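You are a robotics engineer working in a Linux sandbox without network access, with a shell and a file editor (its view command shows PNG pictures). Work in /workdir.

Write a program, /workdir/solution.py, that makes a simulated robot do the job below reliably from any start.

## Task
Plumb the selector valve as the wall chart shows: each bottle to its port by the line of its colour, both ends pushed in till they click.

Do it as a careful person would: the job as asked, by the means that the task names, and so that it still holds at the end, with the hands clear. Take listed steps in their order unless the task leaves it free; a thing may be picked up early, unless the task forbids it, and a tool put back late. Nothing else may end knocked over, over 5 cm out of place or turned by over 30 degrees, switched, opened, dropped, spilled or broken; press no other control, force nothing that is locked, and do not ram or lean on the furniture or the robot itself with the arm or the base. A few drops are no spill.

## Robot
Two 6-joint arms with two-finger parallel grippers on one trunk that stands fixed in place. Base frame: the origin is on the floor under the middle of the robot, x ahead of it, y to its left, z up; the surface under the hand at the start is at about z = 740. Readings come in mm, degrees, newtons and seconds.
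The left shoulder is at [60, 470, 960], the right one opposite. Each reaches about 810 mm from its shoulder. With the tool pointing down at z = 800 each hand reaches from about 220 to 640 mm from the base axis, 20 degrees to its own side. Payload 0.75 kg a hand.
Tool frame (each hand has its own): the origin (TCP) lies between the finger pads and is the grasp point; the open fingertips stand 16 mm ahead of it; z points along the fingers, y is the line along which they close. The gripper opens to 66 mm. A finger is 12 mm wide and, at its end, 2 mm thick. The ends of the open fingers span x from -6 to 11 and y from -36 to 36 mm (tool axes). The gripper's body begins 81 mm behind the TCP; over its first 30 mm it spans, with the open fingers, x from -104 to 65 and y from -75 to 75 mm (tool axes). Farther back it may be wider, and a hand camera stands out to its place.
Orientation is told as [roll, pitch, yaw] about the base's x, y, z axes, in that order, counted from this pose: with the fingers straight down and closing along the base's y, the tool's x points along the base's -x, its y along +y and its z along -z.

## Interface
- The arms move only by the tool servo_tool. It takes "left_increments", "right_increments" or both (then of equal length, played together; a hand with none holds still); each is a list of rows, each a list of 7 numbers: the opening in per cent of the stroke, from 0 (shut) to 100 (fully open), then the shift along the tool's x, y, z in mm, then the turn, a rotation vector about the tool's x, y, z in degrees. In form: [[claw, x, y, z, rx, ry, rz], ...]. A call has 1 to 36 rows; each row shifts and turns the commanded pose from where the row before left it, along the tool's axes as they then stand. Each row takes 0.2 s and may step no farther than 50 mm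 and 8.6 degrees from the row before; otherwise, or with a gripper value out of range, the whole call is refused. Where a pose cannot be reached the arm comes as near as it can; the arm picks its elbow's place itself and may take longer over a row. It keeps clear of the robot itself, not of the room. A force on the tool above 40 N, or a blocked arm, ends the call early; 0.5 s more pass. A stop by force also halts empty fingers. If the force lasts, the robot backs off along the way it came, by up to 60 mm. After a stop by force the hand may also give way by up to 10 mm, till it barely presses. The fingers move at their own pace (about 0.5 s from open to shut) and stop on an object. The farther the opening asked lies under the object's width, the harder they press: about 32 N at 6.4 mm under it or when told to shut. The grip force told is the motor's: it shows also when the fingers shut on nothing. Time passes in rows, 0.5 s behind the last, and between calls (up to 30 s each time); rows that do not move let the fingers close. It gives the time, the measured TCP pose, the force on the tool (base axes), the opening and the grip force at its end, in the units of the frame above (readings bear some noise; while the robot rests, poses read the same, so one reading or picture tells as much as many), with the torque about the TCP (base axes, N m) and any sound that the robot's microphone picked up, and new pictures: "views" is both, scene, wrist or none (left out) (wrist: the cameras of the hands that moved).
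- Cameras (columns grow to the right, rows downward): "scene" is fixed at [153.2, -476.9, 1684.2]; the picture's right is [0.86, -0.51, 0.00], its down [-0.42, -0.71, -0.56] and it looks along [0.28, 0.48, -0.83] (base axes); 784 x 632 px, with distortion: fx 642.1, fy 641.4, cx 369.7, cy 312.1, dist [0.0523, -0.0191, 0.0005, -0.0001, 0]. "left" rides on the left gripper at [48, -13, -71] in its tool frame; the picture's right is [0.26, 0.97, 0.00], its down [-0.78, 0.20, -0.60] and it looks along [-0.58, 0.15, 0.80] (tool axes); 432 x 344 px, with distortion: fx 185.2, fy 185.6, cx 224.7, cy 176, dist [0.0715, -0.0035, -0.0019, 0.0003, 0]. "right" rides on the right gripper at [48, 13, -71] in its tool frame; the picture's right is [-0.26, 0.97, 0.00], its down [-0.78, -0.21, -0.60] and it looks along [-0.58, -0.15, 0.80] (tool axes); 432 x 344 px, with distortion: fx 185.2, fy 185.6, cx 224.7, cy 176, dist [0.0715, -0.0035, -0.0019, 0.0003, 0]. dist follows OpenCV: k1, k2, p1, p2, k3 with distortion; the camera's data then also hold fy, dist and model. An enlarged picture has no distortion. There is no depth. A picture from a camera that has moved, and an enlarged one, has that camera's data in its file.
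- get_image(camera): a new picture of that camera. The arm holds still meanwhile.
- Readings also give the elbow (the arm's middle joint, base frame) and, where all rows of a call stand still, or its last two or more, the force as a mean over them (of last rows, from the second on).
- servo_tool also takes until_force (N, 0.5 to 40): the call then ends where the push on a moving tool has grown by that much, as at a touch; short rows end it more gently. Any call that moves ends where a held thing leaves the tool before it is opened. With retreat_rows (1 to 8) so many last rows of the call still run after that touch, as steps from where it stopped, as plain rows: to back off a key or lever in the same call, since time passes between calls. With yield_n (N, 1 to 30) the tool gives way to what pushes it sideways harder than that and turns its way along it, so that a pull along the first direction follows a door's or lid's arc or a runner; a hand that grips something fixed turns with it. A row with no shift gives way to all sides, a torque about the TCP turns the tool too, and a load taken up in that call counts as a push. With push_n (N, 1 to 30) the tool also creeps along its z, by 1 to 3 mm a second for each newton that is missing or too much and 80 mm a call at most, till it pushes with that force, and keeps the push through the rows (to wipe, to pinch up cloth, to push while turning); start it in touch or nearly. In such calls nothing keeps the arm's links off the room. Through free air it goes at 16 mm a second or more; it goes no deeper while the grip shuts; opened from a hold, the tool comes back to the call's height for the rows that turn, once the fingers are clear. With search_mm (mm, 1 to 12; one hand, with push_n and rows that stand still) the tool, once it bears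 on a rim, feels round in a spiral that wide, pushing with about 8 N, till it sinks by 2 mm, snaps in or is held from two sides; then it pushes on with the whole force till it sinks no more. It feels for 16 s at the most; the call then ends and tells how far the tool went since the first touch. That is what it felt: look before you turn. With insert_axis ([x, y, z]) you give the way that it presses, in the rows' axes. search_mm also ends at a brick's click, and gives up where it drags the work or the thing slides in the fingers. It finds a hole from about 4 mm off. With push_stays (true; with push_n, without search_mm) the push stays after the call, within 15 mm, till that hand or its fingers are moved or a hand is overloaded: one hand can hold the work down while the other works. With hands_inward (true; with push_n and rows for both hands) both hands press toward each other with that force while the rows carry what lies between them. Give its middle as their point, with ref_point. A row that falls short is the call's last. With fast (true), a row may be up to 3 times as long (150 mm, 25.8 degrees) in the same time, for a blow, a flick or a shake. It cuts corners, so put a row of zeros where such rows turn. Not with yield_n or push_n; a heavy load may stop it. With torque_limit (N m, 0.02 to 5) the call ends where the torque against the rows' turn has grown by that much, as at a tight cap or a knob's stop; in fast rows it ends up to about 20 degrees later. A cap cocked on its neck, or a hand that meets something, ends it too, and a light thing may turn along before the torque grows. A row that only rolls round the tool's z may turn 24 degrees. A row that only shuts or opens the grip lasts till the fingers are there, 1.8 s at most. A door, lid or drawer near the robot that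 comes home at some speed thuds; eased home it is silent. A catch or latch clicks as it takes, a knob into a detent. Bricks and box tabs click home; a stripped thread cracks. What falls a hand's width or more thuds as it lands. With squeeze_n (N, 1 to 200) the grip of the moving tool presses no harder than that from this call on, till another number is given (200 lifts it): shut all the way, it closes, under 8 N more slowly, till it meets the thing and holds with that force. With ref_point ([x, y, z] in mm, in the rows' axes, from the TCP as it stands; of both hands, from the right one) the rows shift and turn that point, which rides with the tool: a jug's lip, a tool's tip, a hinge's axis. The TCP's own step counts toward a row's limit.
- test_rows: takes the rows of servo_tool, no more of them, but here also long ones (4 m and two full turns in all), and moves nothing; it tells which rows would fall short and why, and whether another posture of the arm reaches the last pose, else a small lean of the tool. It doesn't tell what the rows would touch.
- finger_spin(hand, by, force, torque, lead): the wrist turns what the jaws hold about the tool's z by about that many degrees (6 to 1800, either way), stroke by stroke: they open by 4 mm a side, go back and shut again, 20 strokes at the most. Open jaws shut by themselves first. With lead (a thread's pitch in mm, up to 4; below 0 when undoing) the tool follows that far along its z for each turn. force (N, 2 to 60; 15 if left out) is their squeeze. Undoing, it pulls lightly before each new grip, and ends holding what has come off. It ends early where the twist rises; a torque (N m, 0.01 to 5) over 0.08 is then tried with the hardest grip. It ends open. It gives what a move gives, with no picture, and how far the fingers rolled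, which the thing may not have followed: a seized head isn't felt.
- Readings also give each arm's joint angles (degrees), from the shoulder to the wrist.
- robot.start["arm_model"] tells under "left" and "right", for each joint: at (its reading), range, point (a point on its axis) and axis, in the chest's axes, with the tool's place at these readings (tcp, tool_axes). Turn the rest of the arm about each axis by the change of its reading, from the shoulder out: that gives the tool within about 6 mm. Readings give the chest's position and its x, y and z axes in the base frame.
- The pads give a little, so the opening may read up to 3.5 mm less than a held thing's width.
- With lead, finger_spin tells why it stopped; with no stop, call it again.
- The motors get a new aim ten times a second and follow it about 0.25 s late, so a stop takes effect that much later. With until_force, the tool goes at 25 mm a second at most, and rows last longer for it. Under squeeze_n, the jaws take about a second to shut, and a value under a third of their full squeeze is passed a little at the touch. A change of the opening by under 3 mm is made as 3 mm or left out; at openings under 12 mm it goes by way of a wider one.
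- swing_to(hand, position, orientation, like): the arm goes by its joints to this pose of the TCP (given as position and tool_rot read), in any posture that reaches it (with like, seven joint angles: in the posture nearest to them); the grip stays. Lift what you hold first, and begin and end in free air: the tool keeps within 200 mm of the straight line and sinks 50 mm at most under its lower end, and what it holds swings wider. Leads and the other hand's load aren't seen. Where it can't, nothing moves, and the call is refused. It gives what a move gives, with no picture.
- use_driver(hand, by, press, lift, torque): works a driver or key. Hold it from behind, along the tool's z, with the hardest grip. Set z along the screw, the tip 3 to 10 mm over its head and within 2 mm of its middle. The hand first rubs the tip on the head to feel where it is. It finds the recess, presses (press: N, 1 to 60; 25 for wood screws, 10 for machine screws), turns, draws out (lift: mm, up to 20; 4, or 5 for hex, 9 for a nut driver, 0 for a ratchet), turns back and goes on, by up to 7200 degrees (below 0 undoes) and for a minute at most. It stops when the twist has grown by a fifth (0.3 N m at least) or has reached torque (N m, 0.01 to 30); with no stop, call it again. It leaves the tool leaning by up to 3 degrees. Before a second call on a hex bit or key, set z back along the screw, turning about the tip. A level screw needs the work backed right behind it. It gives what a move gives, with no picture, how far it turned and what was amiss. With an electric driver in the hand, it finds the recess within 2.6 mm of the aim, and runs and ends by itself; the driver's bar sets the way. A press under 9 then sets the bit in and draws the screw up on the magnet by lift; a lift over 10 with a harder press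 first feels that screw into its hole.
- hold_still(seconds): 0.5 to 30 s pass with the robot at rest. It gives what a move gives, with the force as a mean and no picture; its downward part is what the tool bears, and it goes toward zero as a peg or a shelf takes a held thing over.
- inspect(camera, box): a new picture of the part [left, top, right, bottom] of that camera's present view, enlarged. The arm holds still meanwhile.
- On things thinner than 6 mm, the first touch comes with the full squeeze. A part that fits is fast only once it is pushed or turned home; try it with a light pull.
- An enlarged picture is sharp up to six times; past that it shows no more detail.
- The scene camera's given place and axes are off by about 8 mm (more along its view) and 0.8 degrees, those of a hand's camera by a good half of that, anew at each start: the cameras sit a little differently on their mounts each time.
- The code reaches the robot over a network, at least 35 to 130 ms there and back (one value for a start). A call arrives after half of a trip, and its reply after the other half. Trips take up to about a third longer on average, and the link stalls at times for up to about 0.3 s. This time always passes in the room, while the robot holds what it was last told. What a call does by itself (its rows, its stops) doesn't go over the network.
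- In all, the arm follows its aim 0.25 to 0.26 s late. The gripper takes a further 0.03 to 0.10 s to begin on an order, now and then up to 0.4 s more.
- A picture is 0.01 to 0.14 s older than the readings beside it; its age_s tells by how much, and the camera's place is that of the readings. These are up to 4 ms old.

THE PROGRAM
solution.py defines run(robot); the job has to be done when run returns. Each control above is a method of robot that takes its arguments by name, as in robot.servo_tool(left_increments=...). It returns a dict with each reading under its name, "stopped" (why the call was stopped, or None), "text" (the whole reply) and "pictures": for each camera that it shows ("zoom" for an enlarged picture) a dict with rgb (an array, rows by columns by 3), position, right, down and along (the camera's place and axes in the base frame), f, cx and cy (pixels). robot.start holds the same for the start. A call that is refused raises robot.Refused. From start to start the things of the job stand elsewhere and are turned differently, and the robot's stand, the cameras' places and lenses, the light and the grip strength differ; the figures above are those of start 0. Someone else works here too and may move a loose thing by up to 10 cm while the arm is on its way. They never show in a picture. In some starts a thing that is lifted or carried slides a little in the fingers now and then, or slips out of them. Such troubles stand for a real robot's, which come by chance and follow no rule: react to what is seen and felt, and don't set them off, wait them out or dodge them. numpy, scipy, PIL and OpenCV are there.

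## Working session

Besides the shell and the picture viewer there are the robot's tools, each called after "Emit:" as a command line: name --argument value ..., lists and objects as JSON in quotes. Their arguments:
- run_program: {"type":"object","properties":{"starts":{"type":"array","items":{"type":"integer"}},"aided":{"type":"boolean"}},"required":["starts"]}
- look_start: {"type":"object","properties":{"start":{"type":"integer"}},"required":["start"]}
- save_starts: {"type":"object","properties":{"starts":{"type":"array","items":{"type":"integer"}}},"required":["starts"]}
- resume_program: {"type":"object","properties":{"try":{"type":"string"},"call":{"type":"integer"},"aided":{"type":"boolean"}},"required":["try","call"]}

Start 0 reads:
time_s: 0.0
left_position: [333.7, 118.7, 1008.6]
left_tool_rot: [0.6, 0.4, 0.0]
left_contact_force: [0.4, -0.3, 0.0]
left_torque: [-0.04, 0.0, 0.0]
left_finger_gap: 66.0
left_grasp_force: 0.1
left_joint angles: [52.1, 17.9, 0.0, 75.7, 0.0, 87.2, 52.0]
left_elbow: [150.9, 353.0, 1227.1]
right_position: [369.7, -196.0, 1009.4]
right_tool_rot: [-0.5, 0.5, 0.1]
right_contact_force: [0.4, -0.8, 0.1]
right_torque: [-0.03, -0.01, 0.0]
right_finger_gap: 66.0
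right_grasp_force: 0.1
right_joint angles: [41.5, 11.4, 0.0, 85.0, 0.0, 84.4, 41.4]
right_elbow: [148.0, -391.8, 1242.0]
chest position: [0.1, -0.0, 960.0]
chest axes: [[1.0, 0.0, 0.0], [0.0, 1.0, 0.0], [0.0, 0.0, 1.0]]
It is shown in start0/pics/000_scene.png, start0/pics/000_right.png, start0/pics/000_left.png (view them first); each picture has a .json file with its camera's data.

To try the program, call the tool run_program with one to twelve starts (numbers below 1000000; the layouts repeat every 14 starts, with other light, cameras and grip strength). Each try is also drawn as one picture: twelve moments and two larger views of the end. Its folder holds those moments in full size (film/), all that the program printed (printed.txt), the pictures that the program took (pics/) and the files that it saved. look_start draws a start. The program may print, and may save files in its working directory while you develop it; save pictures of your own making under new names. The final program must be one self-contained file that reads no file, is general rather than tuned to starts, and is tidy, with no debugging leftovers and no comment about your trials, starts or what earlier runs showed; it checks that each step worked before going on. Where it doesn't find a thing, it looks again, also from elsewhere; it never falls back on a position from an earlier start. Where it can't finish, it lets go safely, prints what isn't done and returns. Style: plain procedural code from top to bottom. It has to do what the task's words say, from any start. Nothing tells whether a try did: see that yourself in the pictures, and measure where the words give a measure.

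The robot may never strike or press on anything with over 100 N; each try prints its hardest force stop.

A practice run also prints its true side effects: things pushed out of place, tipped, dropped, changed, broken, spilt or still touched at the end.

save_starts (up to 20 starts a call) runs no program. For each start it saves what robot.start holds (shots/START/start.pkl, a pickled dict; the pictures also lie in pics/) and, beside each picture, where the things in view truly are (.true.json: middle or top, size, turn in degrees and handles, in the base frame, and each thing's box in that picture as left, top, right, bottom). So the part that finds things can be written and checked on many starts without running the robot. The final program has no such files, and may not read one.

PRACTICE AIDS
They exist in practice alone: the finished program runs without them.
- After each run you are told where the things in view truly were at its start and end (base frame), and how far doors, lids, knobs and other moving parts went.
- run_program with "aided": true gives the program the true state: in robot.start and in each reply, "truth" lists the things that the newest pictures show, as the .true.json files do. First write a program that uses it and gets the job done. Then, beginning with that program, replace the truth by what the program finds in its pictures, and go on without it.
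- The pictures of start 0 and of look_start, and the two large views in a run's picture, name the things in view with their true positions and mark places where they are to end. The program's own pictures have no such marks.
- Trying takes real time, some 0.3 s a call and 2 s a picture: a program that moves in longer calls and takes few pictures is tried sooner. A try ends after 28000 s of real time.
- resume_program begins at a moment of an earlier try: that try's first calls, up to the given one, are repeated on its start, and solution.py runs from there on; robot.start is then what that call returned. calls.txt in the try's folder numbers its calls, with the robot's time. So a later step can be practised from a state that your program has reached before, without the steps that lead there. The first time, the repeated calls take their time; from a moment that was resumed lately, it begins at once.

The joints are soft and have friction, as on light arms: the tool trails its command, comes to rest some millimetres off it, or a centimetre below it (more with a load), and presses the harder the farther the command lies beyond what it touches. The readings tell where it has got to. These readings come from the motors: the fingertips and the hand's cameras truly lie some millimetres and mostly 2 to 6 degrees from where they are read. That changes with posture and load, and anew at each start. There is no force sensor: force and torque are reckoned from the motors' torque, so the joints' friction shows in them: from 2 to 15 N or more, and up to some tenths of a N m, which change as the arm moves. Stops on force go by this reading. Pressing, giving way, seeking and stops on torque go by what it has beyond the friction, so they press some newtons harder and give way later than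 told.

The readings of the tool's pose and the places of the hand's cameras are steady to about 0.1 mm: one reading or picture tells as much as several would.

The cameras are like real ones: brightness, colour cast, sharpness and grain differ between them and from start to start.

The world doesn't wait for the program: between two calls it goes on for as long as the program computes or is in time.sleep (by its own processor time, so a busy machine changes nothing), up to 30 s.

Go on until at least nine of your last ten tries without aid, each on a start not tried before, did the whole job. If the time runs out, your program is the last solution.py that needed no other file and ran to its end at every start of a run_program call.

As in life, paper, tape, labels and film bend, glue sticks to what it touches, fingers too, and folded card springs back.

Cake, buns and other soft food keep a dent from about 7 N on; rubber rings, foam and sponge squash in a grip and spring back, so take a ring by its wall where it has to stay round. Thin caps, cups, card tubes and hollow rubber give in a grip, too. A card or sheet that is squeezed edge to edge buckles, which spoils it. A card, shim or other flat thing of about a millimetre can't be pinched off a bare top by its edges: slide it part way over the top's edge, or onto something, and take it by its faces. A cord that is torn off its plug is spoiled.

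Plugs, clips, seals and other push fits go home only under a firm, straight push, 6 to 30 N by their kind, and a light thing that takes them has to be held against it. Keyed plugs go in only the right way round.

```bash
cd /workdir; ls -laR . | head -50; cat start0/pics/*.json; nproc; free -g; python3 -c "import cv2, numpy, scipy; print(cv2.__version__, numpy.__version__, scipy.__version__)"
```

```text
.:
total 16
drwxr-xr-x  4 agent agent 4096 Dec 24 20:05 .
drwxr-xr-x 22 root  root  4096 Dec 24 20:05 ..
drwxr-xr-x  2 agent agent 4096 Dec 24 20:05 pics
drwxr-xr-x  3 agent agent 4096 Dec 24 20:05 start0

./pics:
total 8
drwxr-xr-x 2 agent agent 4096 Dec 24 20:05 .
drwxr-xr-x 4 agent agent 4096 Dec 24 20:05 ..

./start0:
total 12
drwxr-xr-x 3 agent agent 4096 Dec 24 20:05 .
drwxr-xr-x 4 agent agent 4096 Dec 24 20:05 ..
drwxr-xr-x 2 agent agent 4096 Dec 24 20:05 pics

./start0/pics:
total 1148
drwxr-xr-x 2 agent agent   4096 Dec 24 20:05 .
drwxr-xr-x 3 agent agent   4096 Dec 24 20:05 ..
-rw-r--r-- 1 agent agent    274 Jan  1  1970 000_left.json
-rw-r--r-- 1 agent agent 191858 Jan  1  1970 000_left.png
-rw-r--r-- 1 agent agent    277 Jan  1  1970 000_right.json
-rw-r--r-- 1 agent agent 201134 Jan  1  1970 000_right.png
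-rw-r--r-- 1 agent agent    276 Jan  1  1970 000_scene.json
-rw-r--r-- 1 agent agent 754256 Jan  1  1970 000_scene.png
{"position": [285.8, 105.2, 1079.1], "right": [-0.2549, 0.9669, 0.0115], "down": [0.7811, 0.1989, 0.592], "along": [0.5701, 0.1599, -0.8059], "f": 185.2, "cx": 224.7, "cy": 176.0, "fy": 185.6, "dist": [0.0715, -0.0035, -0.0019, 0.0003, 0], "model": "radial", "age_s": 0.094}{"position": [322.3, -183.2, 1080.9], "right": [0.254, 0.9671, -0.0116], "down": [0.7813, -0.1982, 0.5919], "along": [0.5701, -0.1594, -0.8059], "f": 185.2, "cx": 224.7, "cy": 176.0, "fy": 185.6, "dist": [0.0715, -0.0035, -0.0019, 0.0003, 0], "model": "radial", "age_s": 0.093}{"position": [153.2, -476.9, 1684.2], "right": [0.8622, -0.5065, 0.0], "down": [-0.4195, -0.7142, -0.5603], "along": [0.2838, 0.4831, -0.8283], "f": 642.1, "cx": 369.7, "cy": 312.1, "fy": 641.4, "dist": [0.0523, -0.0191, 0.0005, -0.0001, 0], "model": "radial", "age_s": 0.082}2
               total        used        free      shared  buff/cache   available
Mem:               3           0           3           0           0           3
Swap:              0           0           0
4.12.0 2.3.5 1.16.1
```

View /workdir/start0/pics/000_scene.png

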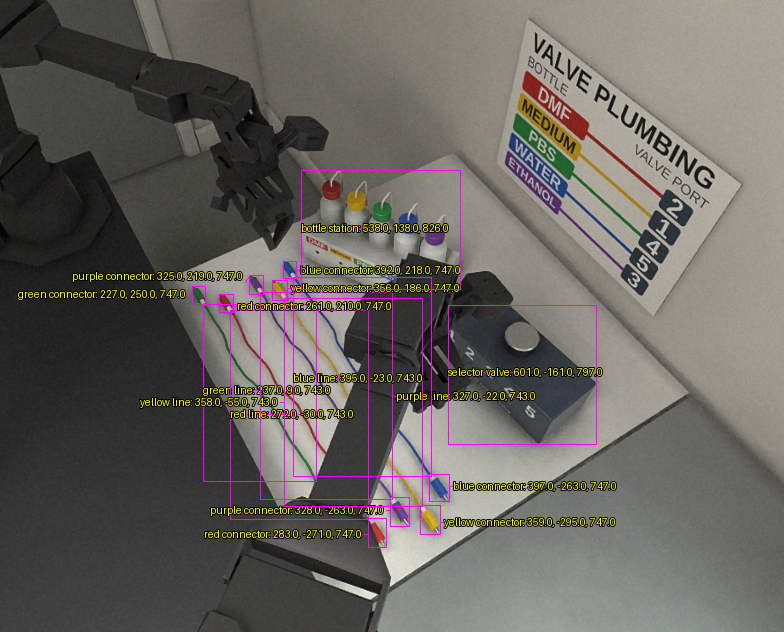

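View /workdir/start0/pics/000_right.png

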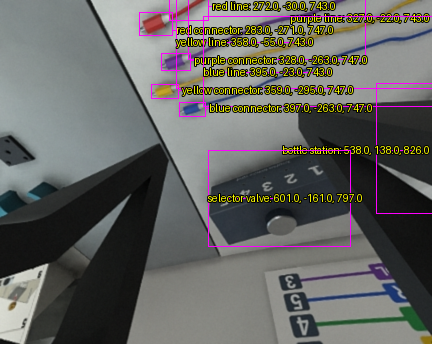

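View /workdir/start0/pics/000_left.png

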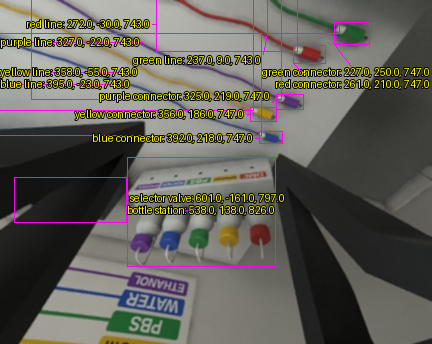

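Emit:
save_starts --starts '[0,1,2,3,4,5,6,7,8,9,10,11,12,13]'

```text
shots/0: start.pkl, pics/000_scene.true.json, pics/000_right.true.json, pics/000_left.true.json
shots/1: start.pkl, pics/000_scene.true.json, pics/000_right.true.json, pics/000_left.true.json
shots/2: start.pkl, pics/000_scene.true.json, pics/000_right.true.json, pics/000_left.true.json
shots/3: start.pkl, pics/000_scene.true.json, pics/000_right.true.json, pics/000_left.true.json
shots/4: start.pkl, pics/000_scene.true.json, pics/000_right.true.json, pics/000_left.true.json
shots/5: start.pkl, pics/000_scene.true.json, pics/000_right.true.json, pics/000_left.true.json
shots/6: start.pkl, pics/000_scene.true.json, pics/000_right.true.json, pics/000_left.true.json
shots/7: start.pkl, pics/000_scene.true.json, pics/000_right.true.json, pics/000_left.true.json
shots/8: start.pkl, pics/000_scene.true.json, pics/000_right.true.json, pics/000_left.true.json
shots/9: start.pkl, pics/000_scene.true.json, pics/000_right.true.json, pics/000_left.true.json
shots/10: start.pkl, pics/000_scene.true.json, pics/000_right.true.json, pics/000_left.true.json
shots/11: start.pkl, pics/000_scene.true.json, pics/000_right.true.json, pics/000_left.true.json
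shots/12: start.pkl, pics/000_scene.true.json, pics/000_right.true.json, pics/000_left.true.json
shots/13: start.pkl, pics/000_scene.true.json, pics/000_right.true.json, pics/000_left.true.json
```

```bash
cd /workdir; ls shots/0 shots/0/pics; cat shots/0/pics/000_scene.true.json; python3 -c "
import pickle
d=pickle.load(open('shots/0/start.pkl','rb'))
for k,v in d.items():
    if k=='pictures':
        for c,p in v.items(): print(c,{kk:(vv if kk!='rgb' else vv.shape) for kk,vv in p.items()})
    else: print(k,':',v)
"
```

```text
shots/0:
pics
start.pkl

shots/0/pics:
000_left.json
000_left.png
000_left.true.json
000_right.json
000_right.png
000_right.true.json
000_scene.json
000_scene.png
000_scene.true.json
{"time_s": 0.0, "things": [{"name": "green line", "centre": [237.0, 9.0, 743.0], "corners": [[228.0, 229.0, 747.0], [247.0, -211.0, 747.0], [247.0, -211.0, 747.0], [228.0, 229.0, 747.0]], "top_z": 747.0, "box": [203, 304, 316, 481]}, {"name": "green connector", "centre": [227.0, 250.0, 747.0], "size": [13.0, 13.0, 46.0], "yaw": -2.0, "tilt": 90, "foot_top_z": [740.0, 753.0], "box": [192, 286, 205, 305]}, {"name": "red line", "centre": [272.0, -30.0, 743.0], "corners": [[262.0, 190.0, 747.0], [282.0, -250.0, 747.0], [282.0, -250.0, 747.0], [262.0, 190.0, 747.0]], "top_z": 747.0, "box": [230, 310, 368, 519]}, {"name": "red connector", "centre": [261.0, 210.0, 747.0], "size": [13.0, 13.0, 46.0], "yaw": -10.0, "tilt": 90, "foot_top_z": [740.0, 753.0], "box": [219, 294, 233, 312]}, {"name": "red connector", "centre": [283.0, -271.0, 747.0], "size": [13.0, 13.0, 46.0], "yaw": -3.0, "tilt": 90, "foot_top_z": [740.0, 753.0], "box": [368, 518, 386, 547]}, {"name": "purple line", "centre": [327.0, -22.0, 743.0], "corners": [[325.0, 198.0, 747.0], [328.0, -242.0, 747.0], [328.0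, -242.0, 747.0], [325.0, 198.0, 747.0]], "top_z": 747.0, "box": [260, 292, 392, 499]}, {"name": "purple connector", "centre": [325.0, 219.0, 747.0], "size": [13.0, 13.0, 46.0], "yaw": -7.0, "tilt": 90, "foot_top_z": [740.0, 753.0], "box": [249, 275, 263, 294]}, {"name": "purple connector", "centre": [328.0, -263.0, 747.0], "size": [13.0, 13.0, 46.0], "yaw": -4.0, "tilt": 90, "foot_top_z": [740.0, 753.0], "box": [390, 497, 409, 526]}, {"name": "yellow line", "centre": [358.0, -55.0, 743.0], "corners": [[356.0, 165.0, 747.0], [359.0, -275.0, 747.0], [359.0, -275.0, 747.0], [356.0, 165.0, 747.0]], "top_z": 747.0, "box": [284, 298, 422, 506]}, {"name": "yellow connector", "centre": [356.0, 186.0, 747.0], "size": [13.0, 13.0, 46.0], "yaw": -7.0, "tilt": 90, "foot_top_z": [740.0, 753.0], "box": [272, 280, 287, 300]}, {"name": "yellow connector", "centre": [359.0, -295.0, 747.0], "size": [13.0, 13.0, 46.0], "yaw": -6.0, "tilt": 90, "foot_top_z": [740.0, 753.0], "box": [420, 505, 440, 534]}, {"name": "blue line", "centre": [395.0, -23.0, 743.0], "corners": [[392.0, 197.0, 747.0], [397.0, -243.0, 747.0], [397.0, -243.0, 747.0], [392.0, 197.0, 747.0]], "top_z": 747.0, "box": [293, 277, 431, 476]}, {"name": "blue connector", "centre": [392.0, 218.0, 747.0], "size": [13.0, 13.0, 46.0], "yaw": -5.0, "tilt": 90, "foot_top_z": [740.0, 753.0], "box": [283, 261, 296, 278]}, {"name": "blue connector", "centre": [397.0, -263.0, 747.0], "size": [13.0, 13.0, 46.0], "yaw": -6.0, "tilt": 90, "foot_top_z": [740.0, 753.0], "box": [429, 474, 449, 501]}, {"name": "bottle station", "centre": [538.0, 138.0, 826.0], "size": [270.0, 100.0, 173.0], "yaw": -62.0, "tilt": 0, "foot_top_z": [740.0, 913.0], "box": [301, 170, 460, 289]}, {"name": "selector valve", "centre": [601.0, -161.0, 797.0], "size": [240.0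, 100.0, 114.0], "yaw": -83.0, "tilt": 0, "foot_top_z": [740.0, 854.0], "box": [448, 305, 596, 444]}]}stopped : None
text : time_s: 0.0
left_position: [333.7, 118.7, 1008.6]
left_tool_rot: [0.6, 0.4, 0.0]
left_contact_force: [0.4, -0.3, 0.0]
left_torque: [-0.04, 0.0, 0.0]
left_finger_gap: 66.0
left_grasp_force: 0.1
left_joint angles: [52.1, 17.9, 0.0, 75.7, 0.0, 87.2, 52.0]
left_elbow: [150.9, 353.0, 1227.1]
right_position: [369.7, -196.0, 1009.4]
right_tool_rot: [-0.5, 0.5, 0.1]
right_contact_force: [0.4, -0.8, 0.1]
right_torque: [-0.03, -0.01, 0.0]
right_finger_gap: 66.0
right_grasp_force: 0.1
right_joint angles: [41.5, 11.4, 0.0, 85.0, 0.0, 84.4, 41.4]
right_elbow: [148.0, -391.8, 1242.0]
chest position: [0.1, -0.0, 960.0]
chest axes: [[1.0, 0.0, 0.0], [0.0, 1.0, 0.0], [0.0, 0.0, 1.0]]
time_s : 0.0
left_position : [333.7, 118.7, 1008.6]
left_tool_rot : [0.6, 0.4, 0.0]
left_contact_force : [0.4, -0.3, 0.0]
left_torque : [-0.04, 0.0, 0.0]
left_finger_gap : 66.0
left_grasp_force : 0.1
left_joint angles : [52.1, 17.9, 0.0, 75.7, 0.0, 87.2, 52.0]
left_elbow : [150.9, 353.0, 1227.1]
right_position : [369.7, -196.0, 1009.4]
right_tool_rot : [-0.5, 0.5, 0.1]
right_contact_force : [0.4, -0.8, 0.1]
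right_torque : [-0.03, -0.01, 0.0]
right_finger_gap : 66.0
right_grasp_force : 0.1
right_joint angles : [41.5, 11.4, 0.0, 85.0, 0.0, 84.4, 41.4]
right_elbow : [148.0, -391.8, 1242.0]
chest position : [0.1, -0.0, 960.0]
chest axes : [[1.0, 0.0, 0.0], [0.0, 1.0, 0.0], [0.0, 0.0, 1.0]]
scene {'position': array([ 153.2, -476.9, 1684.2]), 'right': array([ 0.8622, -0.5065,  0.    ]), 'down': array([-0.4195, -0.7142, -0.5603]), 'along': array([ 0.2838,  0.4831, -0.8283]), 'f': 642.1, 'cx': 369.7, 'cy': 312.1, 'fy': 641.4, 'dist': array([ 0.0523, -0.0191,  0.0005, -0.0001,  0.    ]), 'model': 'radial', 'age_s': 0.082, 'rgb': (632, 784, 3)}
right {'position': array([ 322.3, -183.2, 1080.9]), 'right': array([ 0.254 ,  0.9671, -0.0116]), 'down': array([ 0.7813, -0.1982,  0.5919]), 'along': array([ 0.5701, -0.1594, -0.8059]), 'f': 185.2, 'cx': 224.7, 'cy': 176.0, 'fy': 185.6, 'dist': array([ 0.0715, -0.0035, -0.0019,  0.0003,  0.    ]), 'model': 'radial', 'age_s': 0.093, 'rgb': (344, 432, 3)}
left {'position': array([ 285.8,  105.2, 1079.1]), 'right': array([-0.2549,  0.9669,  0.0115]), 'down': array([0.7811, 0.1989, 0.592 ]), 'along': array([ 0.5701,  0.1599, -0.8059]), 'f': 185.2, 'cx': 224.7, 'cy': 176.0, 'fy': 185.6, 'dist': array([ 0.0715, -0.0035, -0.0019,  0.0003,  0.    ]), 'model': 'radial', 'age_s': 0.094, 'rgb': (344, 432, 3)}
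arm_model : {'left': {'at': [52.08, 17.86, 0.0, 75.75, 0.01, 87.17, 51.99], 'range': [[-175.0, 175.0], [-104.0, 70.0], [0.0, 0.0], [2.0, 178.0], [-175.0, 175.0], [-105.0, 126.0], [-175.0, 175.0]], 'point': [[60.0, 470.0, -48.0], [60.0, 470.0, 0.0], [60.0, 470.0, 0.0], [151.4, 352.7, 267.3], [274.0, 195.3, 254.7], [335.4, 116.5, 248.4], [334.5, 117.6, 143.7]], 'axis': [[0.0, 0.0, -1.0], [0.7889, 0.6146, 0.0], [0.0, 0.0, 0.0], [0.7889, 0.6146, 0.0], [-0.6134, 0.7873, 0.0629], [0.7889, 0.6146, -0.0001], [0.0085, -0.0107, 0.9999]], 'slides': [False, False, False, False, False, False, False], 'tcp': [333.8, 118.7, 48.7], 'tool_axes': [[-1.0, 0.0008, 0.0077], [0.0009, 0.9999, 0.0107], [-0.0077, 0.0107, -0.9999]]}, 'right': {'at': [41.54, 11.41, 0.0, 84.95, -0.04, 84.36, 41.39], 'range': [[-175.0, 175.0], [-104.0, 70.0], [0.0, 0.0], [2.0, 178.0], [-175.0, 175.0], [-105.0, 126.0], [-175.0, 175.0]], 'point': [[60.0, -470.0, -48.1], [60.0, -470.0, 0.0], [60.0, -470.0, 0.0], [148.1, -391.9, 282.3], [296.9, -260.1, 260.1], [371.3, -194.2, 249.1], [370.3, -195.1, 144.3]], 'axis': [[0.0, 0.0, 1.0], [-0.6632, 0.7485, 0.0], [0.0, 0.0, 0.0], [-0.6632, 0.7485, 0.0], [0.7439, 0.6591, -0.1107], [-0.6632, 0.7484, -0.0007], [-0.0089, -0.0088, -0.9999]], 'slides': [False, False, False, False, False, False, False], 'tcp': [369.6, -196.0, 49.3], 'tool_axes': [[-1.0, -0.0019, 0.0081], [-0.002, 1.0, -0.0088], [-0.0081, -0.0088, -0.9999]]}}
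```

```bash
cd /workdir; mkdir -p view; python3 -c "
import pickle, json, numpy as np, cv2
ims=[]
for s in range(14):
    d=pickle.load(open(f'shots/{s}/start.pkl','rb'))
    ims.append(d['pictures']['scene']['rgb'][:,:,::-1].copy())
    t=json.load(open(f'shots/{s}/pics/000_scene.true.json'))
    print('---',s, d['left_position'], d['right_position'], d['pictures']['scene']['position'], d['pictures']['scene']['rgb'].shape, d['chest position'])
    for th in t['things']:
        if 'line' in th['name']: continue
        print('  ',th['name'],th['centre'],th['size'],th['yaw'], th['foot_top_z'])
for k in range(4):
    sub=ims[k*4:k*4+4]
    while len(sub)<4: sub.append(np.zeros_like(ims[0]))
    cv2.imwrite(f'view/scenes{k}.png',np.vstack([np.hstack(sub[:2]),np.hstack(sub[2:])]))
"
```

```text
--- 0 [333.7, 118.7, 1008.6] [369.7, -196.0, 1009.4] [ 153.2 -476.9 1684.2] (632, 784, 3) [0.1, -0.0, 960.0]
   green connector [227.0, 250.0, 747.0] [13.0, 13.0, 46.0] -2.0 [740.0, 753.0]
   red connector [261.0, 210.0, 747.0] [13.0, 13.0, 46.0] -10.0 [740.0, 753.0]
   red connector [283.0, -271.0, 747.0] [13.0, 13.0, 46.0] -3.0 [740.0, 753.0]
   purple connector [325.0, 219.0, 747.0] [13.0, 13.0, 46.0] -7.0 [740.0, 753.0]
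   purple connector [328.0, -263.0, 747.0] [13.0, 13.0, 46.0] -4.0 [740.0, 753.0]
   yellow connector [356.0, 186.0, 747.0] [13.0, 13.0, 46.0] -7.0 [740.0, 753.0]
   yellow connector [359.0, -295.0, 747.0] [13.0, 13.0, 46.0] -6.0 [740.0, 753.0]
   blue connector [392.0, 218.0, 747.0] [13.0, 13.0, 46.0] -5.0 [740.0, 753.0]
   blue connector [397.0, -263.0, 747.0] [13.0, 13.0, 46.0] -6.0 [740.0, 753.0]
   bottle station [538.0, 138.0, 826.0] [270.0, 100.0, 173.0] -62.0 [740.0, 913.0]
   selector valve [601.0, -161.0, 797.0] [240.0, 100.0, 114.0] -83.0 [740.0, 854.0]
--- 1 [337.8, 106.5, 1009.1] [261.8, -125.8, 1096.9] [ 307.8 -744.3 1447.9] (632, 784, 3) [0.1, 0.1, 960.1]
   green connector [222.0, 234.0, 747.0] [13.0, 13.0, 46.0] -4.0 [740.0, 753.0]
   green connector [225.0, -248.0, 747.0] [13.0, 13.0, 46.0] -8.0 [740.0, 753.0]
   red connector [273.0, 276.0, 747.0] [13.0, 13.0, 46.0] -13.0 [740.0, 753.0]
   red connector [266.0, -205.0, 747.0] [13.0, 13.0, 46.0] -6.0 [740.0, 753.0]
   purple connector [306.0, 281.0, 747.0] [13.0, 13.0, 46.0] -7.0 [740.0, 753.0]
   purple connector [305.0, -200.0, 747.0] [13.0, 13.0, 46.0] -5.0 [740.0, 753.0]
   yellow connector [348.0, 201.0, 747.0] [13.0, 13.0, 46.0] -5.0 [740.0, 753.0]
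   yellow connector [361.0, -280.0, 747.0] [13.0, 13.0, 46.0] -5.0 [740.0, 753.0]
   blue connector [446.0, 229.0, 747.0] [13.0, 13.0, 46.0] -9.0 [740.0, 753.0]
   blue connector [416.0, -252.0, 747.0] [13.0, 13.0, 46.0] -11.0 [740.0, 753.0]
   bottle station [544.0, 148.0, 826.0] [270.0, 100.0, 173.0] -81.0 [740.0, 913.0]
--- 2 [366.6, 202.2, 1039.7] [286.8, -40.0, 1039.8] [ 158.2 1076.8 1659. ] (632, 784, 3) [-0.0, 0.1, 960.3]
   green connector [230.0, 304.0, 747.0] [13.0, 13.0, 46.0] -8.0 [740.0, 753.0]
   green connector [202.0, -177.0, 747.0] [13.0, 13.0, 46.0] -11.0 [740.0, 753.0]
   red connector [267.0, 322.0, 747.0] [13.0, 13.0, 46.0] -10.0 [740.0, 753.0]
   red connector [285.0, -160.0, 747.0] [13.0, 13.0, 46.0] -3.0 [740.0, 753.0]
   purple connector [325.0, 260.0, 747.0] [13.0, 13.0, 46.0] -15.0 [740.0, 753.0]
   purple connector [438.0, -186.0, 747.0] [13.0, 13.0, 46.0] -12.0 [740.0, 753.0]
   yellow connector [364.0, 338.0, 747.0] [13.0, 13.0, 46.0] 0.0 [740.0, 753.0]
   yellow connector [461.0, -133.0, 747.0] [13.0, 13.0, 46.0] 5.0 [740.0, 753.0]
   blue connector [437.0, 270.0, 747.0] [13.0, 13.0, 46.0] -170.0 [740.0, 753.0]
   blue connector [345.0, -165.0, 747.0] [13.0, 13.0, 46.0] -20.0 [740.0, 753.0]
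   bottle station [588.0, 217.0, 826.0] [270.0, 100.0, 173.0] -91.0 [740.0, 913.0]
--- 3 [329.7, 257.1, 1099.6] [345.8, -75.2, 1007.2] [ 145.8  744.9 1496.1] (632, 784, 3) [0.0, -0.0, 960.0]
   green connector [225.0, 289.0, 747.0] [13.0, 13.0, 46.0] -7.0 [740.0, 753.0]
   green connector [200.0, -192.0, 747.0] [13.0, 13.0, 46.0] -11.0 [740.0, 753.0]
   red connector [264.0, 323.0, 747.0] [13.0, 13.0, 46.0] -14.0 [740.0, 753.0]
   red connector [249.0, -159.0, 747.0] [13.0, 13.0, 46.0] -7.0 [740.0, 753.0]
   purple connector [302.0, 347.0, 747.0] [13.0, 13.0, 46.0] -7.0 [740.0, 753.0]
   purple connector [301.0, -134.0, 747.0] [13.0, 13.0, 46.0] -5.0 [740.0, 753.0]
   yellow connector [340.0, 316.0, 747.0] [13.0, 13.0, 46.0] -7.0 [740.0, 753.0]
   yellow connector [343.0, -165.0, 747.0] [13.0, 13.0, 46.0] -6.0 [740.0, 753.0]
   blue connector [385.0, 352.0, 747.0] [13.0, 13.0, 46.0] -4.0 [740.0, 753.0]
   blue connector [399.0, -130.0, 747.0] [13.0, 13.0, 46.0] -5.0 [740.0, 753.0]
   selector valve [528.0, -65.0, 797.0] [240.0, 100.0, 114.0] -101.0 [740.0, 854.0]
--- 4 [270.9, 105.2, 1061.0] [351.9, -226.6, 1073.4] [ 366.9  664.  1534.7] (632, 784, 3) [0.1, -0.0, 960.0]
   green connector [195.0, 217.0, 747.0] [13.0, 13.0, 46.0] -1.0 [740.0, 753.0]
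   red connector [279.0, 186.0, 747.0] [13.0, 13.0, 46.0] -12.0 [740.0, 753.0]
   red connector [252.0, -295.0, 747.0] [13.0, 13.0, 46.0] -7.0 [740.0, 753.0]
   purple connector [324.0, 250.0, 747.0] [13.0, 13.0, 46.0] -15.0 [740.0, 753.0]
   purple connector [264.0, -228.0, 747.0] [13.0, 13.0, 46.0] -10.0 [740.0, 753.0]
   yellow connector [362.0, 221.0, 747.0] [13.0, 13.0, 46.0] -8.0 [740.0, 753.0]
   yellow connector [354.0, -261.0, 747.0] [13.0, 13.0, 46.0] -7.0 [740.0, 753.0]
   blue connector [460.0, 186.0, 747.0] [13.0, 13.0, 46.0] -11.0 [740.0, 753.0]
   blue connector [418.0, -294.0, 747.0] [13.0, 13.0, 46.0] -12.0 [740.0, 753.0]
   selector valve [551.0, -169.0, 797.0] [240.0, 100.0, 114.0] -101.0 [740.0, 854.0]
   bottle station [580.0, 119.0, 826.0] [270.0, 100.0, 173.0] -99.0 [740.0, 913.0]
--- 5 [328.5, 132.9, 1009.1] [359.1, -214.2, 1009.0] [-231.3  768.8 2232.9] (632, 784, 3) [-0.0, 0.0, 959.8]
   green connector [269.0, 269.0, 747.0] [13.0, 13.0, 46.0] -3.0 [740.0, 753.0]
   green connector [277.0, -213.0, 747.0] [13.0, 13.0, 46.0] -10.0 [740.0, 753.0]
   red connector [261.0, 197.0, 747.0] [13.0, 13.0, 46.0] 5.0 [740.0, 753.0]
   red connector [332.0, -280.0, 747.0] [13.0, 13.0, 46.0] 7.0 [740.0, 753.0]
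   purple connector [365.0, 277.0, 747.0] [13.0, 13.0, 46.0] -6.0 [740.0, 753.0]
   purple connector [377.0, -204.0, 747.0] [13.0, 13.0, 46.0] -3.0 [740.0, 753.0]
   yellow connector [414.0, 214.0, 747.0] [13.0, 13.0, 46.0] -3.0 [740.0, 753.0]
   yellow connector [406.0, -267.0, 747.0] [13.0, 13.0, 46.0] -1.0 [740.0, 753.0]
   blue connector [428.0, 278.0, 747.0] [13.0, 13.0, 46.0] -5.0 [740.0, 753.0]
   blue connector [420.0, -204.0, 747.0] [13.0, 13.0, 46.0] -6.0 [740.0, 753.0]
   selector valve [561.0, -166.0, 797.0] [240.0, 100.0, 114.0] -97.0 [740.0, 854.0]
--- 6 [340.0, 99.5, 1008.9] [297.2, -192.7, 1105.0] [ 433.1 -659.1 1624.6] (632, 784, 3) [-0.2, 0.1, 960.0]
   green connector [258.0, 214.0, 747.0] [13.0, 13.0, 46.0] -10.0 [740.0, 753.0]
   green connector [258.0, -266.0, 747.0] [13.0, 13.0, 46.0] -4.0 [740.0, 753.0]
   red connector [324.0, 138.0, 747.0] [13.0, 13.0, 46.0] -20.0 [740.0, 753.0]
   red connector [333.0, -337.0, 747.0] [13.0, 13.0, 46.0] 4.0 [740.0, 753.0]
   purple connector [363.0, 176.0, 747.0] [13.0, 13.0, 46.0] -5.0 [740.0, 753.0]
   purple connector [378.0, -306.0, 747.0] [13.0, 13.0, 46.0] -3.0 [740.0, 753.0]
   yellow connector [409.0, 181.0, 747.0] [13.0, 13.0, 46.0] -9.0 [740.0, 753.0]
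   yellow connector [409.0, -301.0, 747.0] [13.0, 13.0, 46.0] -8.0 [740.0, 753.0]
   blue connector [459.0, 139.0, 747.0] [13.0, 13.0, 46.0] -6.0 [740.0, 753.0]
   blue connector [453.0, -343.0, 747.0] [13.0, 13.0, 46.0] -8.0 [740.0, 753.0]
   bottle station [570.0, 72.0, 826.0] [270.0, 100.0, 173.0] -92.0 [740.0, 913.0]
--- 7 [362.9, 208.1, 1035.1] [280.3, -73.3, 1053.0] [ 243.3  695.2 1587.3] (632, 784, 3) [0.1, 0.2, 959.7]
   green connector [232.0, 291.0, 747.0] [13.0, 13.0, 46.0] -4.0 [740.0, 753.0]
   green connector [235.0, -190.0, 747.0] [13.0, 13.0, 46.0] -8.0 [740.0, 753.0]
   red connector [282.0, 353.0, 747.0] [13.0, 13.0, 46.0] -13.0 [740.0, 753.0]
   red connector [281.0, -129.0, 747.0] [13.0, 13.0, 46.0] -6.0 [740.0, 753.0]
   purple connector [313.0, 315.0, 747.0] [13.0, 13.0, 46.0] -8.0 [740.0, 753.0]
   purple connector [310.0, -166.0, 747.0] [13.0, 13.0, 46.0] -5.0 [740.0, 753.0]
   yellow connector [349.0, 312.0, 747.0] [13.0, 13.0, 46.0] -8.0 [740.0, 753.0]
   yellow connector [342.0, -169.0, 747.0] [13.0, 13.0, 46.0] -7.0 [740.0, 753.0]
   blue connector [392.0, 325.0, 747.0] [13.0, 13.0, 46.0] -6.0 [740.0, 753.0]
   blue connector [384.0, -157.0, 747.0] [13.0, 13.0, 46.0] -8.0 [740.0, 753.0]
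   bottle station [510.0, 236.0, 826.0] [270.0, 100.0, 173.0] -90.0 [740.0, 913.0]
--- 8 [311.6, 168.9, 1066.6] [344.8, -80.0, 1008.1] [ 391.7 -660.1 1445. ] (632, 784, 3) [-0.1, 0.1, 960.0]
   green connector [233.0, 296.0, 747.0] [13.0, 13.0, 46.0] -4.0 [740.0, 753.0]
   green connector [238.0, -186.0, 747.0] [13.0, 13.0, 46.0] -8.0 [740.0, 753.0]
   red connector [256.0, 367.0, 747.0] [13.0, 13.0, 46.0] -10.0 [740.0, 753.0]
   red connector [274.0, -115.0, 747.0] [13.0, 13.0, 46.0] -3.0 [740.0, 753.0]
   purple connector [318.0, 282.0, 747.0] [13.0, 13.0, 46.0] -9.0 [740.0, 753.0]
   purple connector [305.0, -199.0, 747.0] [13.0, 13.0, 46.0] -6.0 [740.0, 753.0]
   yellow connector [358.0, 353.0, 747.0] [13.0, 13.0, 46.0] -6.0 [740.0, 753.0]
   yellow connector [365.0, -128.0, 747.0] [13.0, 13.0, 46.0] -5.0 [740.0, 753.0]
   blue connector [469.0, 380.0, 747.0] [13.0, 13.0, 46.0] -9.0 [740.0, 753.0]
   blue connector [444.0, -101.0, 747.0] [13.0, 13.0, 46.0] -10.0 [740.0, 753.0]
   selector valve [577.0, -76.0, 797.0] [240.0, 100.0, 114.0] -86.0 [740.0, 854.0]
--- 9 [277.6, 84.0, 1060.1] [301.5, -186.5, 1130.3] [ 188.2  669.6 1474.8] (632, 784, 3) [-0.1, 0.1, 960.0]
   green connector [200.0, 205.0, 747.0] [13.0, 13.0, 46.0] 1.0 [740.0, 753.0]
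   green connector [242.0, -275.0, 747.0] [13.0, 13.0, 46.0] -3.0 [740.0, 753.0]
   red connector [265.0, 194.0, 747.0] [13.0, 13.0, 46.0] -10.0 [740.0, 753.0]
   red connector [287.0, -287.0, 747.0] [13.0, 13.0, 46.0] -3.0 [740.0, 753.0]
   purple connector [296.0, 209.0, 747.0] [13.0, 13.0, 46.0] -4.0 [740.0, 753.0]
   purple connector [326.0, -271.0, 747.0] [13.0, 13.0, 46.0] -1.0 [740.0, 753.0]
   yellow connector [359.0, 231.0, 747.0] [13.0, 13.0, 46.0] -9.0 [740.0, 753.0]
   yellow connector [359.0, -251.0, 747.0] [13.0, 13.0, 46.0] -8.0 [740.0, 753.0]
   blue connector [452.0, 179.0, 747.0] [13.0, 13.0, 46.0] -13.0 [740.0, 753.0]
   blue connector [392.0, -299.0, 747.0] [13.0, 13.0, 46.0] -14.0 [740.0, 753.0]
   bottle station [568.0, 145.0, 826.0] [270.0, 100.0, 173.0] -79.0 [740.0, 913.0]
--- 10 [351.2, 46.0, 1028.4] [404.1, -273.7, 1031.7] [ 374.  -805.7 1479.7] (632, 784, 3) [0.1, -0.0, 960.1]
   green connector [220.0, 139.0, 747.0] [13.0, 13.0, 46.0] -4.0 [740.0, 753.0]
   green connector [224.0, -342.0, 747.0] [13.0, 13.0, 46.0] -8.0 [740.0, 753.0]
   red connector [285.0, 153.0, 747.0] [13.0, 13.0, 46.0] -15.0 [740.0, 753.0]
   red connector [263.0, -328.0, 747.0] [13.0, 13.0, 46.0] -8.0 [740.0, 753.0]
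   purple connector [329.0, 199.0, 747.0] [13.0, 13.0, 46.0] -7.0 [740.0, 753.0]
   purple connector [330.0, -283.0, 747.0] [13.0, 13.0, 46.0] -5.0 [740.0, 753.0]
   yellow connector [359.0, 181.0, 747.0] [13.0, 13.0, 46.0] -9.0 [740.0, 753.0]
   yellow connector [359.0, -301.0, 747.0] [13.0, 13.0, 46.0] -8.0 [740.0, 753.0]
   blue connector [394.0, 134.0, 747.0] [13.0, 13.0, 46.0] -6.0 [740.0, 753.0]
   blue connector [388.0, -347.0, 747.0] [13.0, 13.0, 46.0] -8.0 [740.0, 753.0]
   selector valve [552.0, -235.0, 797.0] [240.0, 100.0, 114.0] -112.0 [740.0, 854.0]
--- 11 [336.6, 110.1, 1031.9] [370.6, -265.5, 1045.0] [ 370.2  619.3 1524.5] (632, 784, 3) [-0.0, 0.0, 960.0]
   green connector [295.0, 146.0, 747.0] [13.0, 13.0, 46.0] 0.0 [740.0, 753.0]
   green connector [328.0, -334.0, 747.0] [13.0, 13.0, 46.0] -4.0 [740.0, 753.0]
   red connector [372.0, 170.0, 747.0] [13.0, 13.0, 46.0] -12.0 [740.0, 753.0]
   red connector [378.0, -312.0, 747.0] [13.0, 13.0, 46.0] -5.0 [740.0, 753.0]
   purple connector [415.0, 154.0, 747.0] [13.0, 13.0, 46.0] -6.0 [740.0, 753.0]
   purple connector [423.0, -328.0, 747.0] [13.0, 13.0, 46.0] -4.0 [740.0, 753.0]
   yellow connector [443.0, 230.0, 747.0] [13.0, 13.0, 46.0] -4.0 [740.0, 753.0]
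   yellow connector [466.0, -251.0, 747.0] [13.0, 13.0, 46.0] -3.0 [740.0, 753.0]
   blue connector [489.0, 137.0, 747.0] [13.0, 13.0, 46.0] -4.0 [740.0, 753.0]
   blue connector [502.0, -345.0, 747.0] [13.0, 13.0, 46.0] -5.0 [740.0, 753.0]
   selector valve [612.0, -220.0, 797.0] [240.0, 100.0, 114.0] -87.0 [740.0, 854.0]
--- 12 [294.9, 196.9, 1107.8] [279.1, -79.6, 1083.8] [ 290.6 1028.2 1765.1] (632, 784, 3) [0.1, 0.0, 960.0]
   green connector [249.0, 308.0, 747.0] [13.0, 13.0, 46.0] 1.0 [740.0, 753.0]
   green connector [291.0, -171.0, 747.0] [13.0, 13.0, 46.0] -3.0 [740.0, 753.0]
   red connector [313.0, 295.0, 747.0] [13.0, 13.0, 46.0] -10.0 [740.0, 753.0]
   red connector [339.0, -186.0, 747.0] [13.0, 13.0, 46.0] -2.0 [740.0, 753.0]
   purple connector [354.0, 347.0, 747.0] [13.0, 13.0, 46.0] -4.0 [740.0, 753.0]
   purple connector [379.0, -134.0, 747.0] [13.0, 13.0, 46.0] -2.0 [740.0, 753.0]
   yellow connector [405.0, 314.0, 747.0] [13.0, 13.0, 46.0] -6.0 [740.0, 753.0]
   yellow connector [409.0, -168.0, 747.0] [13.0, 13.0, 46.0] -6.0 [740.0, 753.0]
   blue connector [475.0, 377.0, 747.0] [13.0, 13.0, 46.0] -11.0 [740.0, 753.0]
   blue connector [432.0, -102.0, 747.0] [13.0, 13.0, 46.0] -12.0 [740.0, 753.0]
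   selector valve [573.0, -75.0, 797.0] [240.0, 100.0, 114.0] -90.0 [740.0, 854.0]
--- 13 [332.6, 122.9, 1032.9] [276.6, -87.7, 1080.1] [ 217.1 -662.9 1484. ] (632, 784, 3) [-0.0, 0.0, 959.9]
   green connector [223.0, 293.0, 747.0] [13.0, 13.0, 46.0] -1.0 [740.0, 753.0]
   green connector [248.0, -188.0, 747.0] [13.0, 13.0, 46.0] -5.0 [740.0, 753.0]
   red connector [285.0, 290.0, 747.0] [13.0, 13.0, 46.0] -13.0 [740.0, 753.0]
   red connector [282.0, -192.0, 747.0] [13.0, 13.0, 46.0] -6.0 [740.0, 753.0]
   purple connector [329.0, 257.0, 747.0] [13.0, 13.0, 46.0] -8.0 [740.0, 753.0]
   purple connector [324.0, -224.0, 747.0] [13.0, 13.0, 46.0] -5.0 [740.0, 753.0]
   yellow connector [359.0, 281.0, 747.0] [13.0, 13.0, 46.0] -9.0 [740.0, 753.0]
   yellow connector [359.0, -201.0, 747.0] [13.0, 13.0, 46.0] -8.0 [740.0, 753.0]
   blue connector [398.0, 283.0, 747.0] [13.0, 13.0, 46.0] -5.0 [740.0, 753.0]
   blue connector [398.0, -199.0, 747.0] [13.0, 13.0, 46.0] -7.0 [740.0, 753.0]
   bottle station [492.0, 179.0, 826.0] [270.0, 100.0, 173.0] -93.0 [740.0, 913.0]
```

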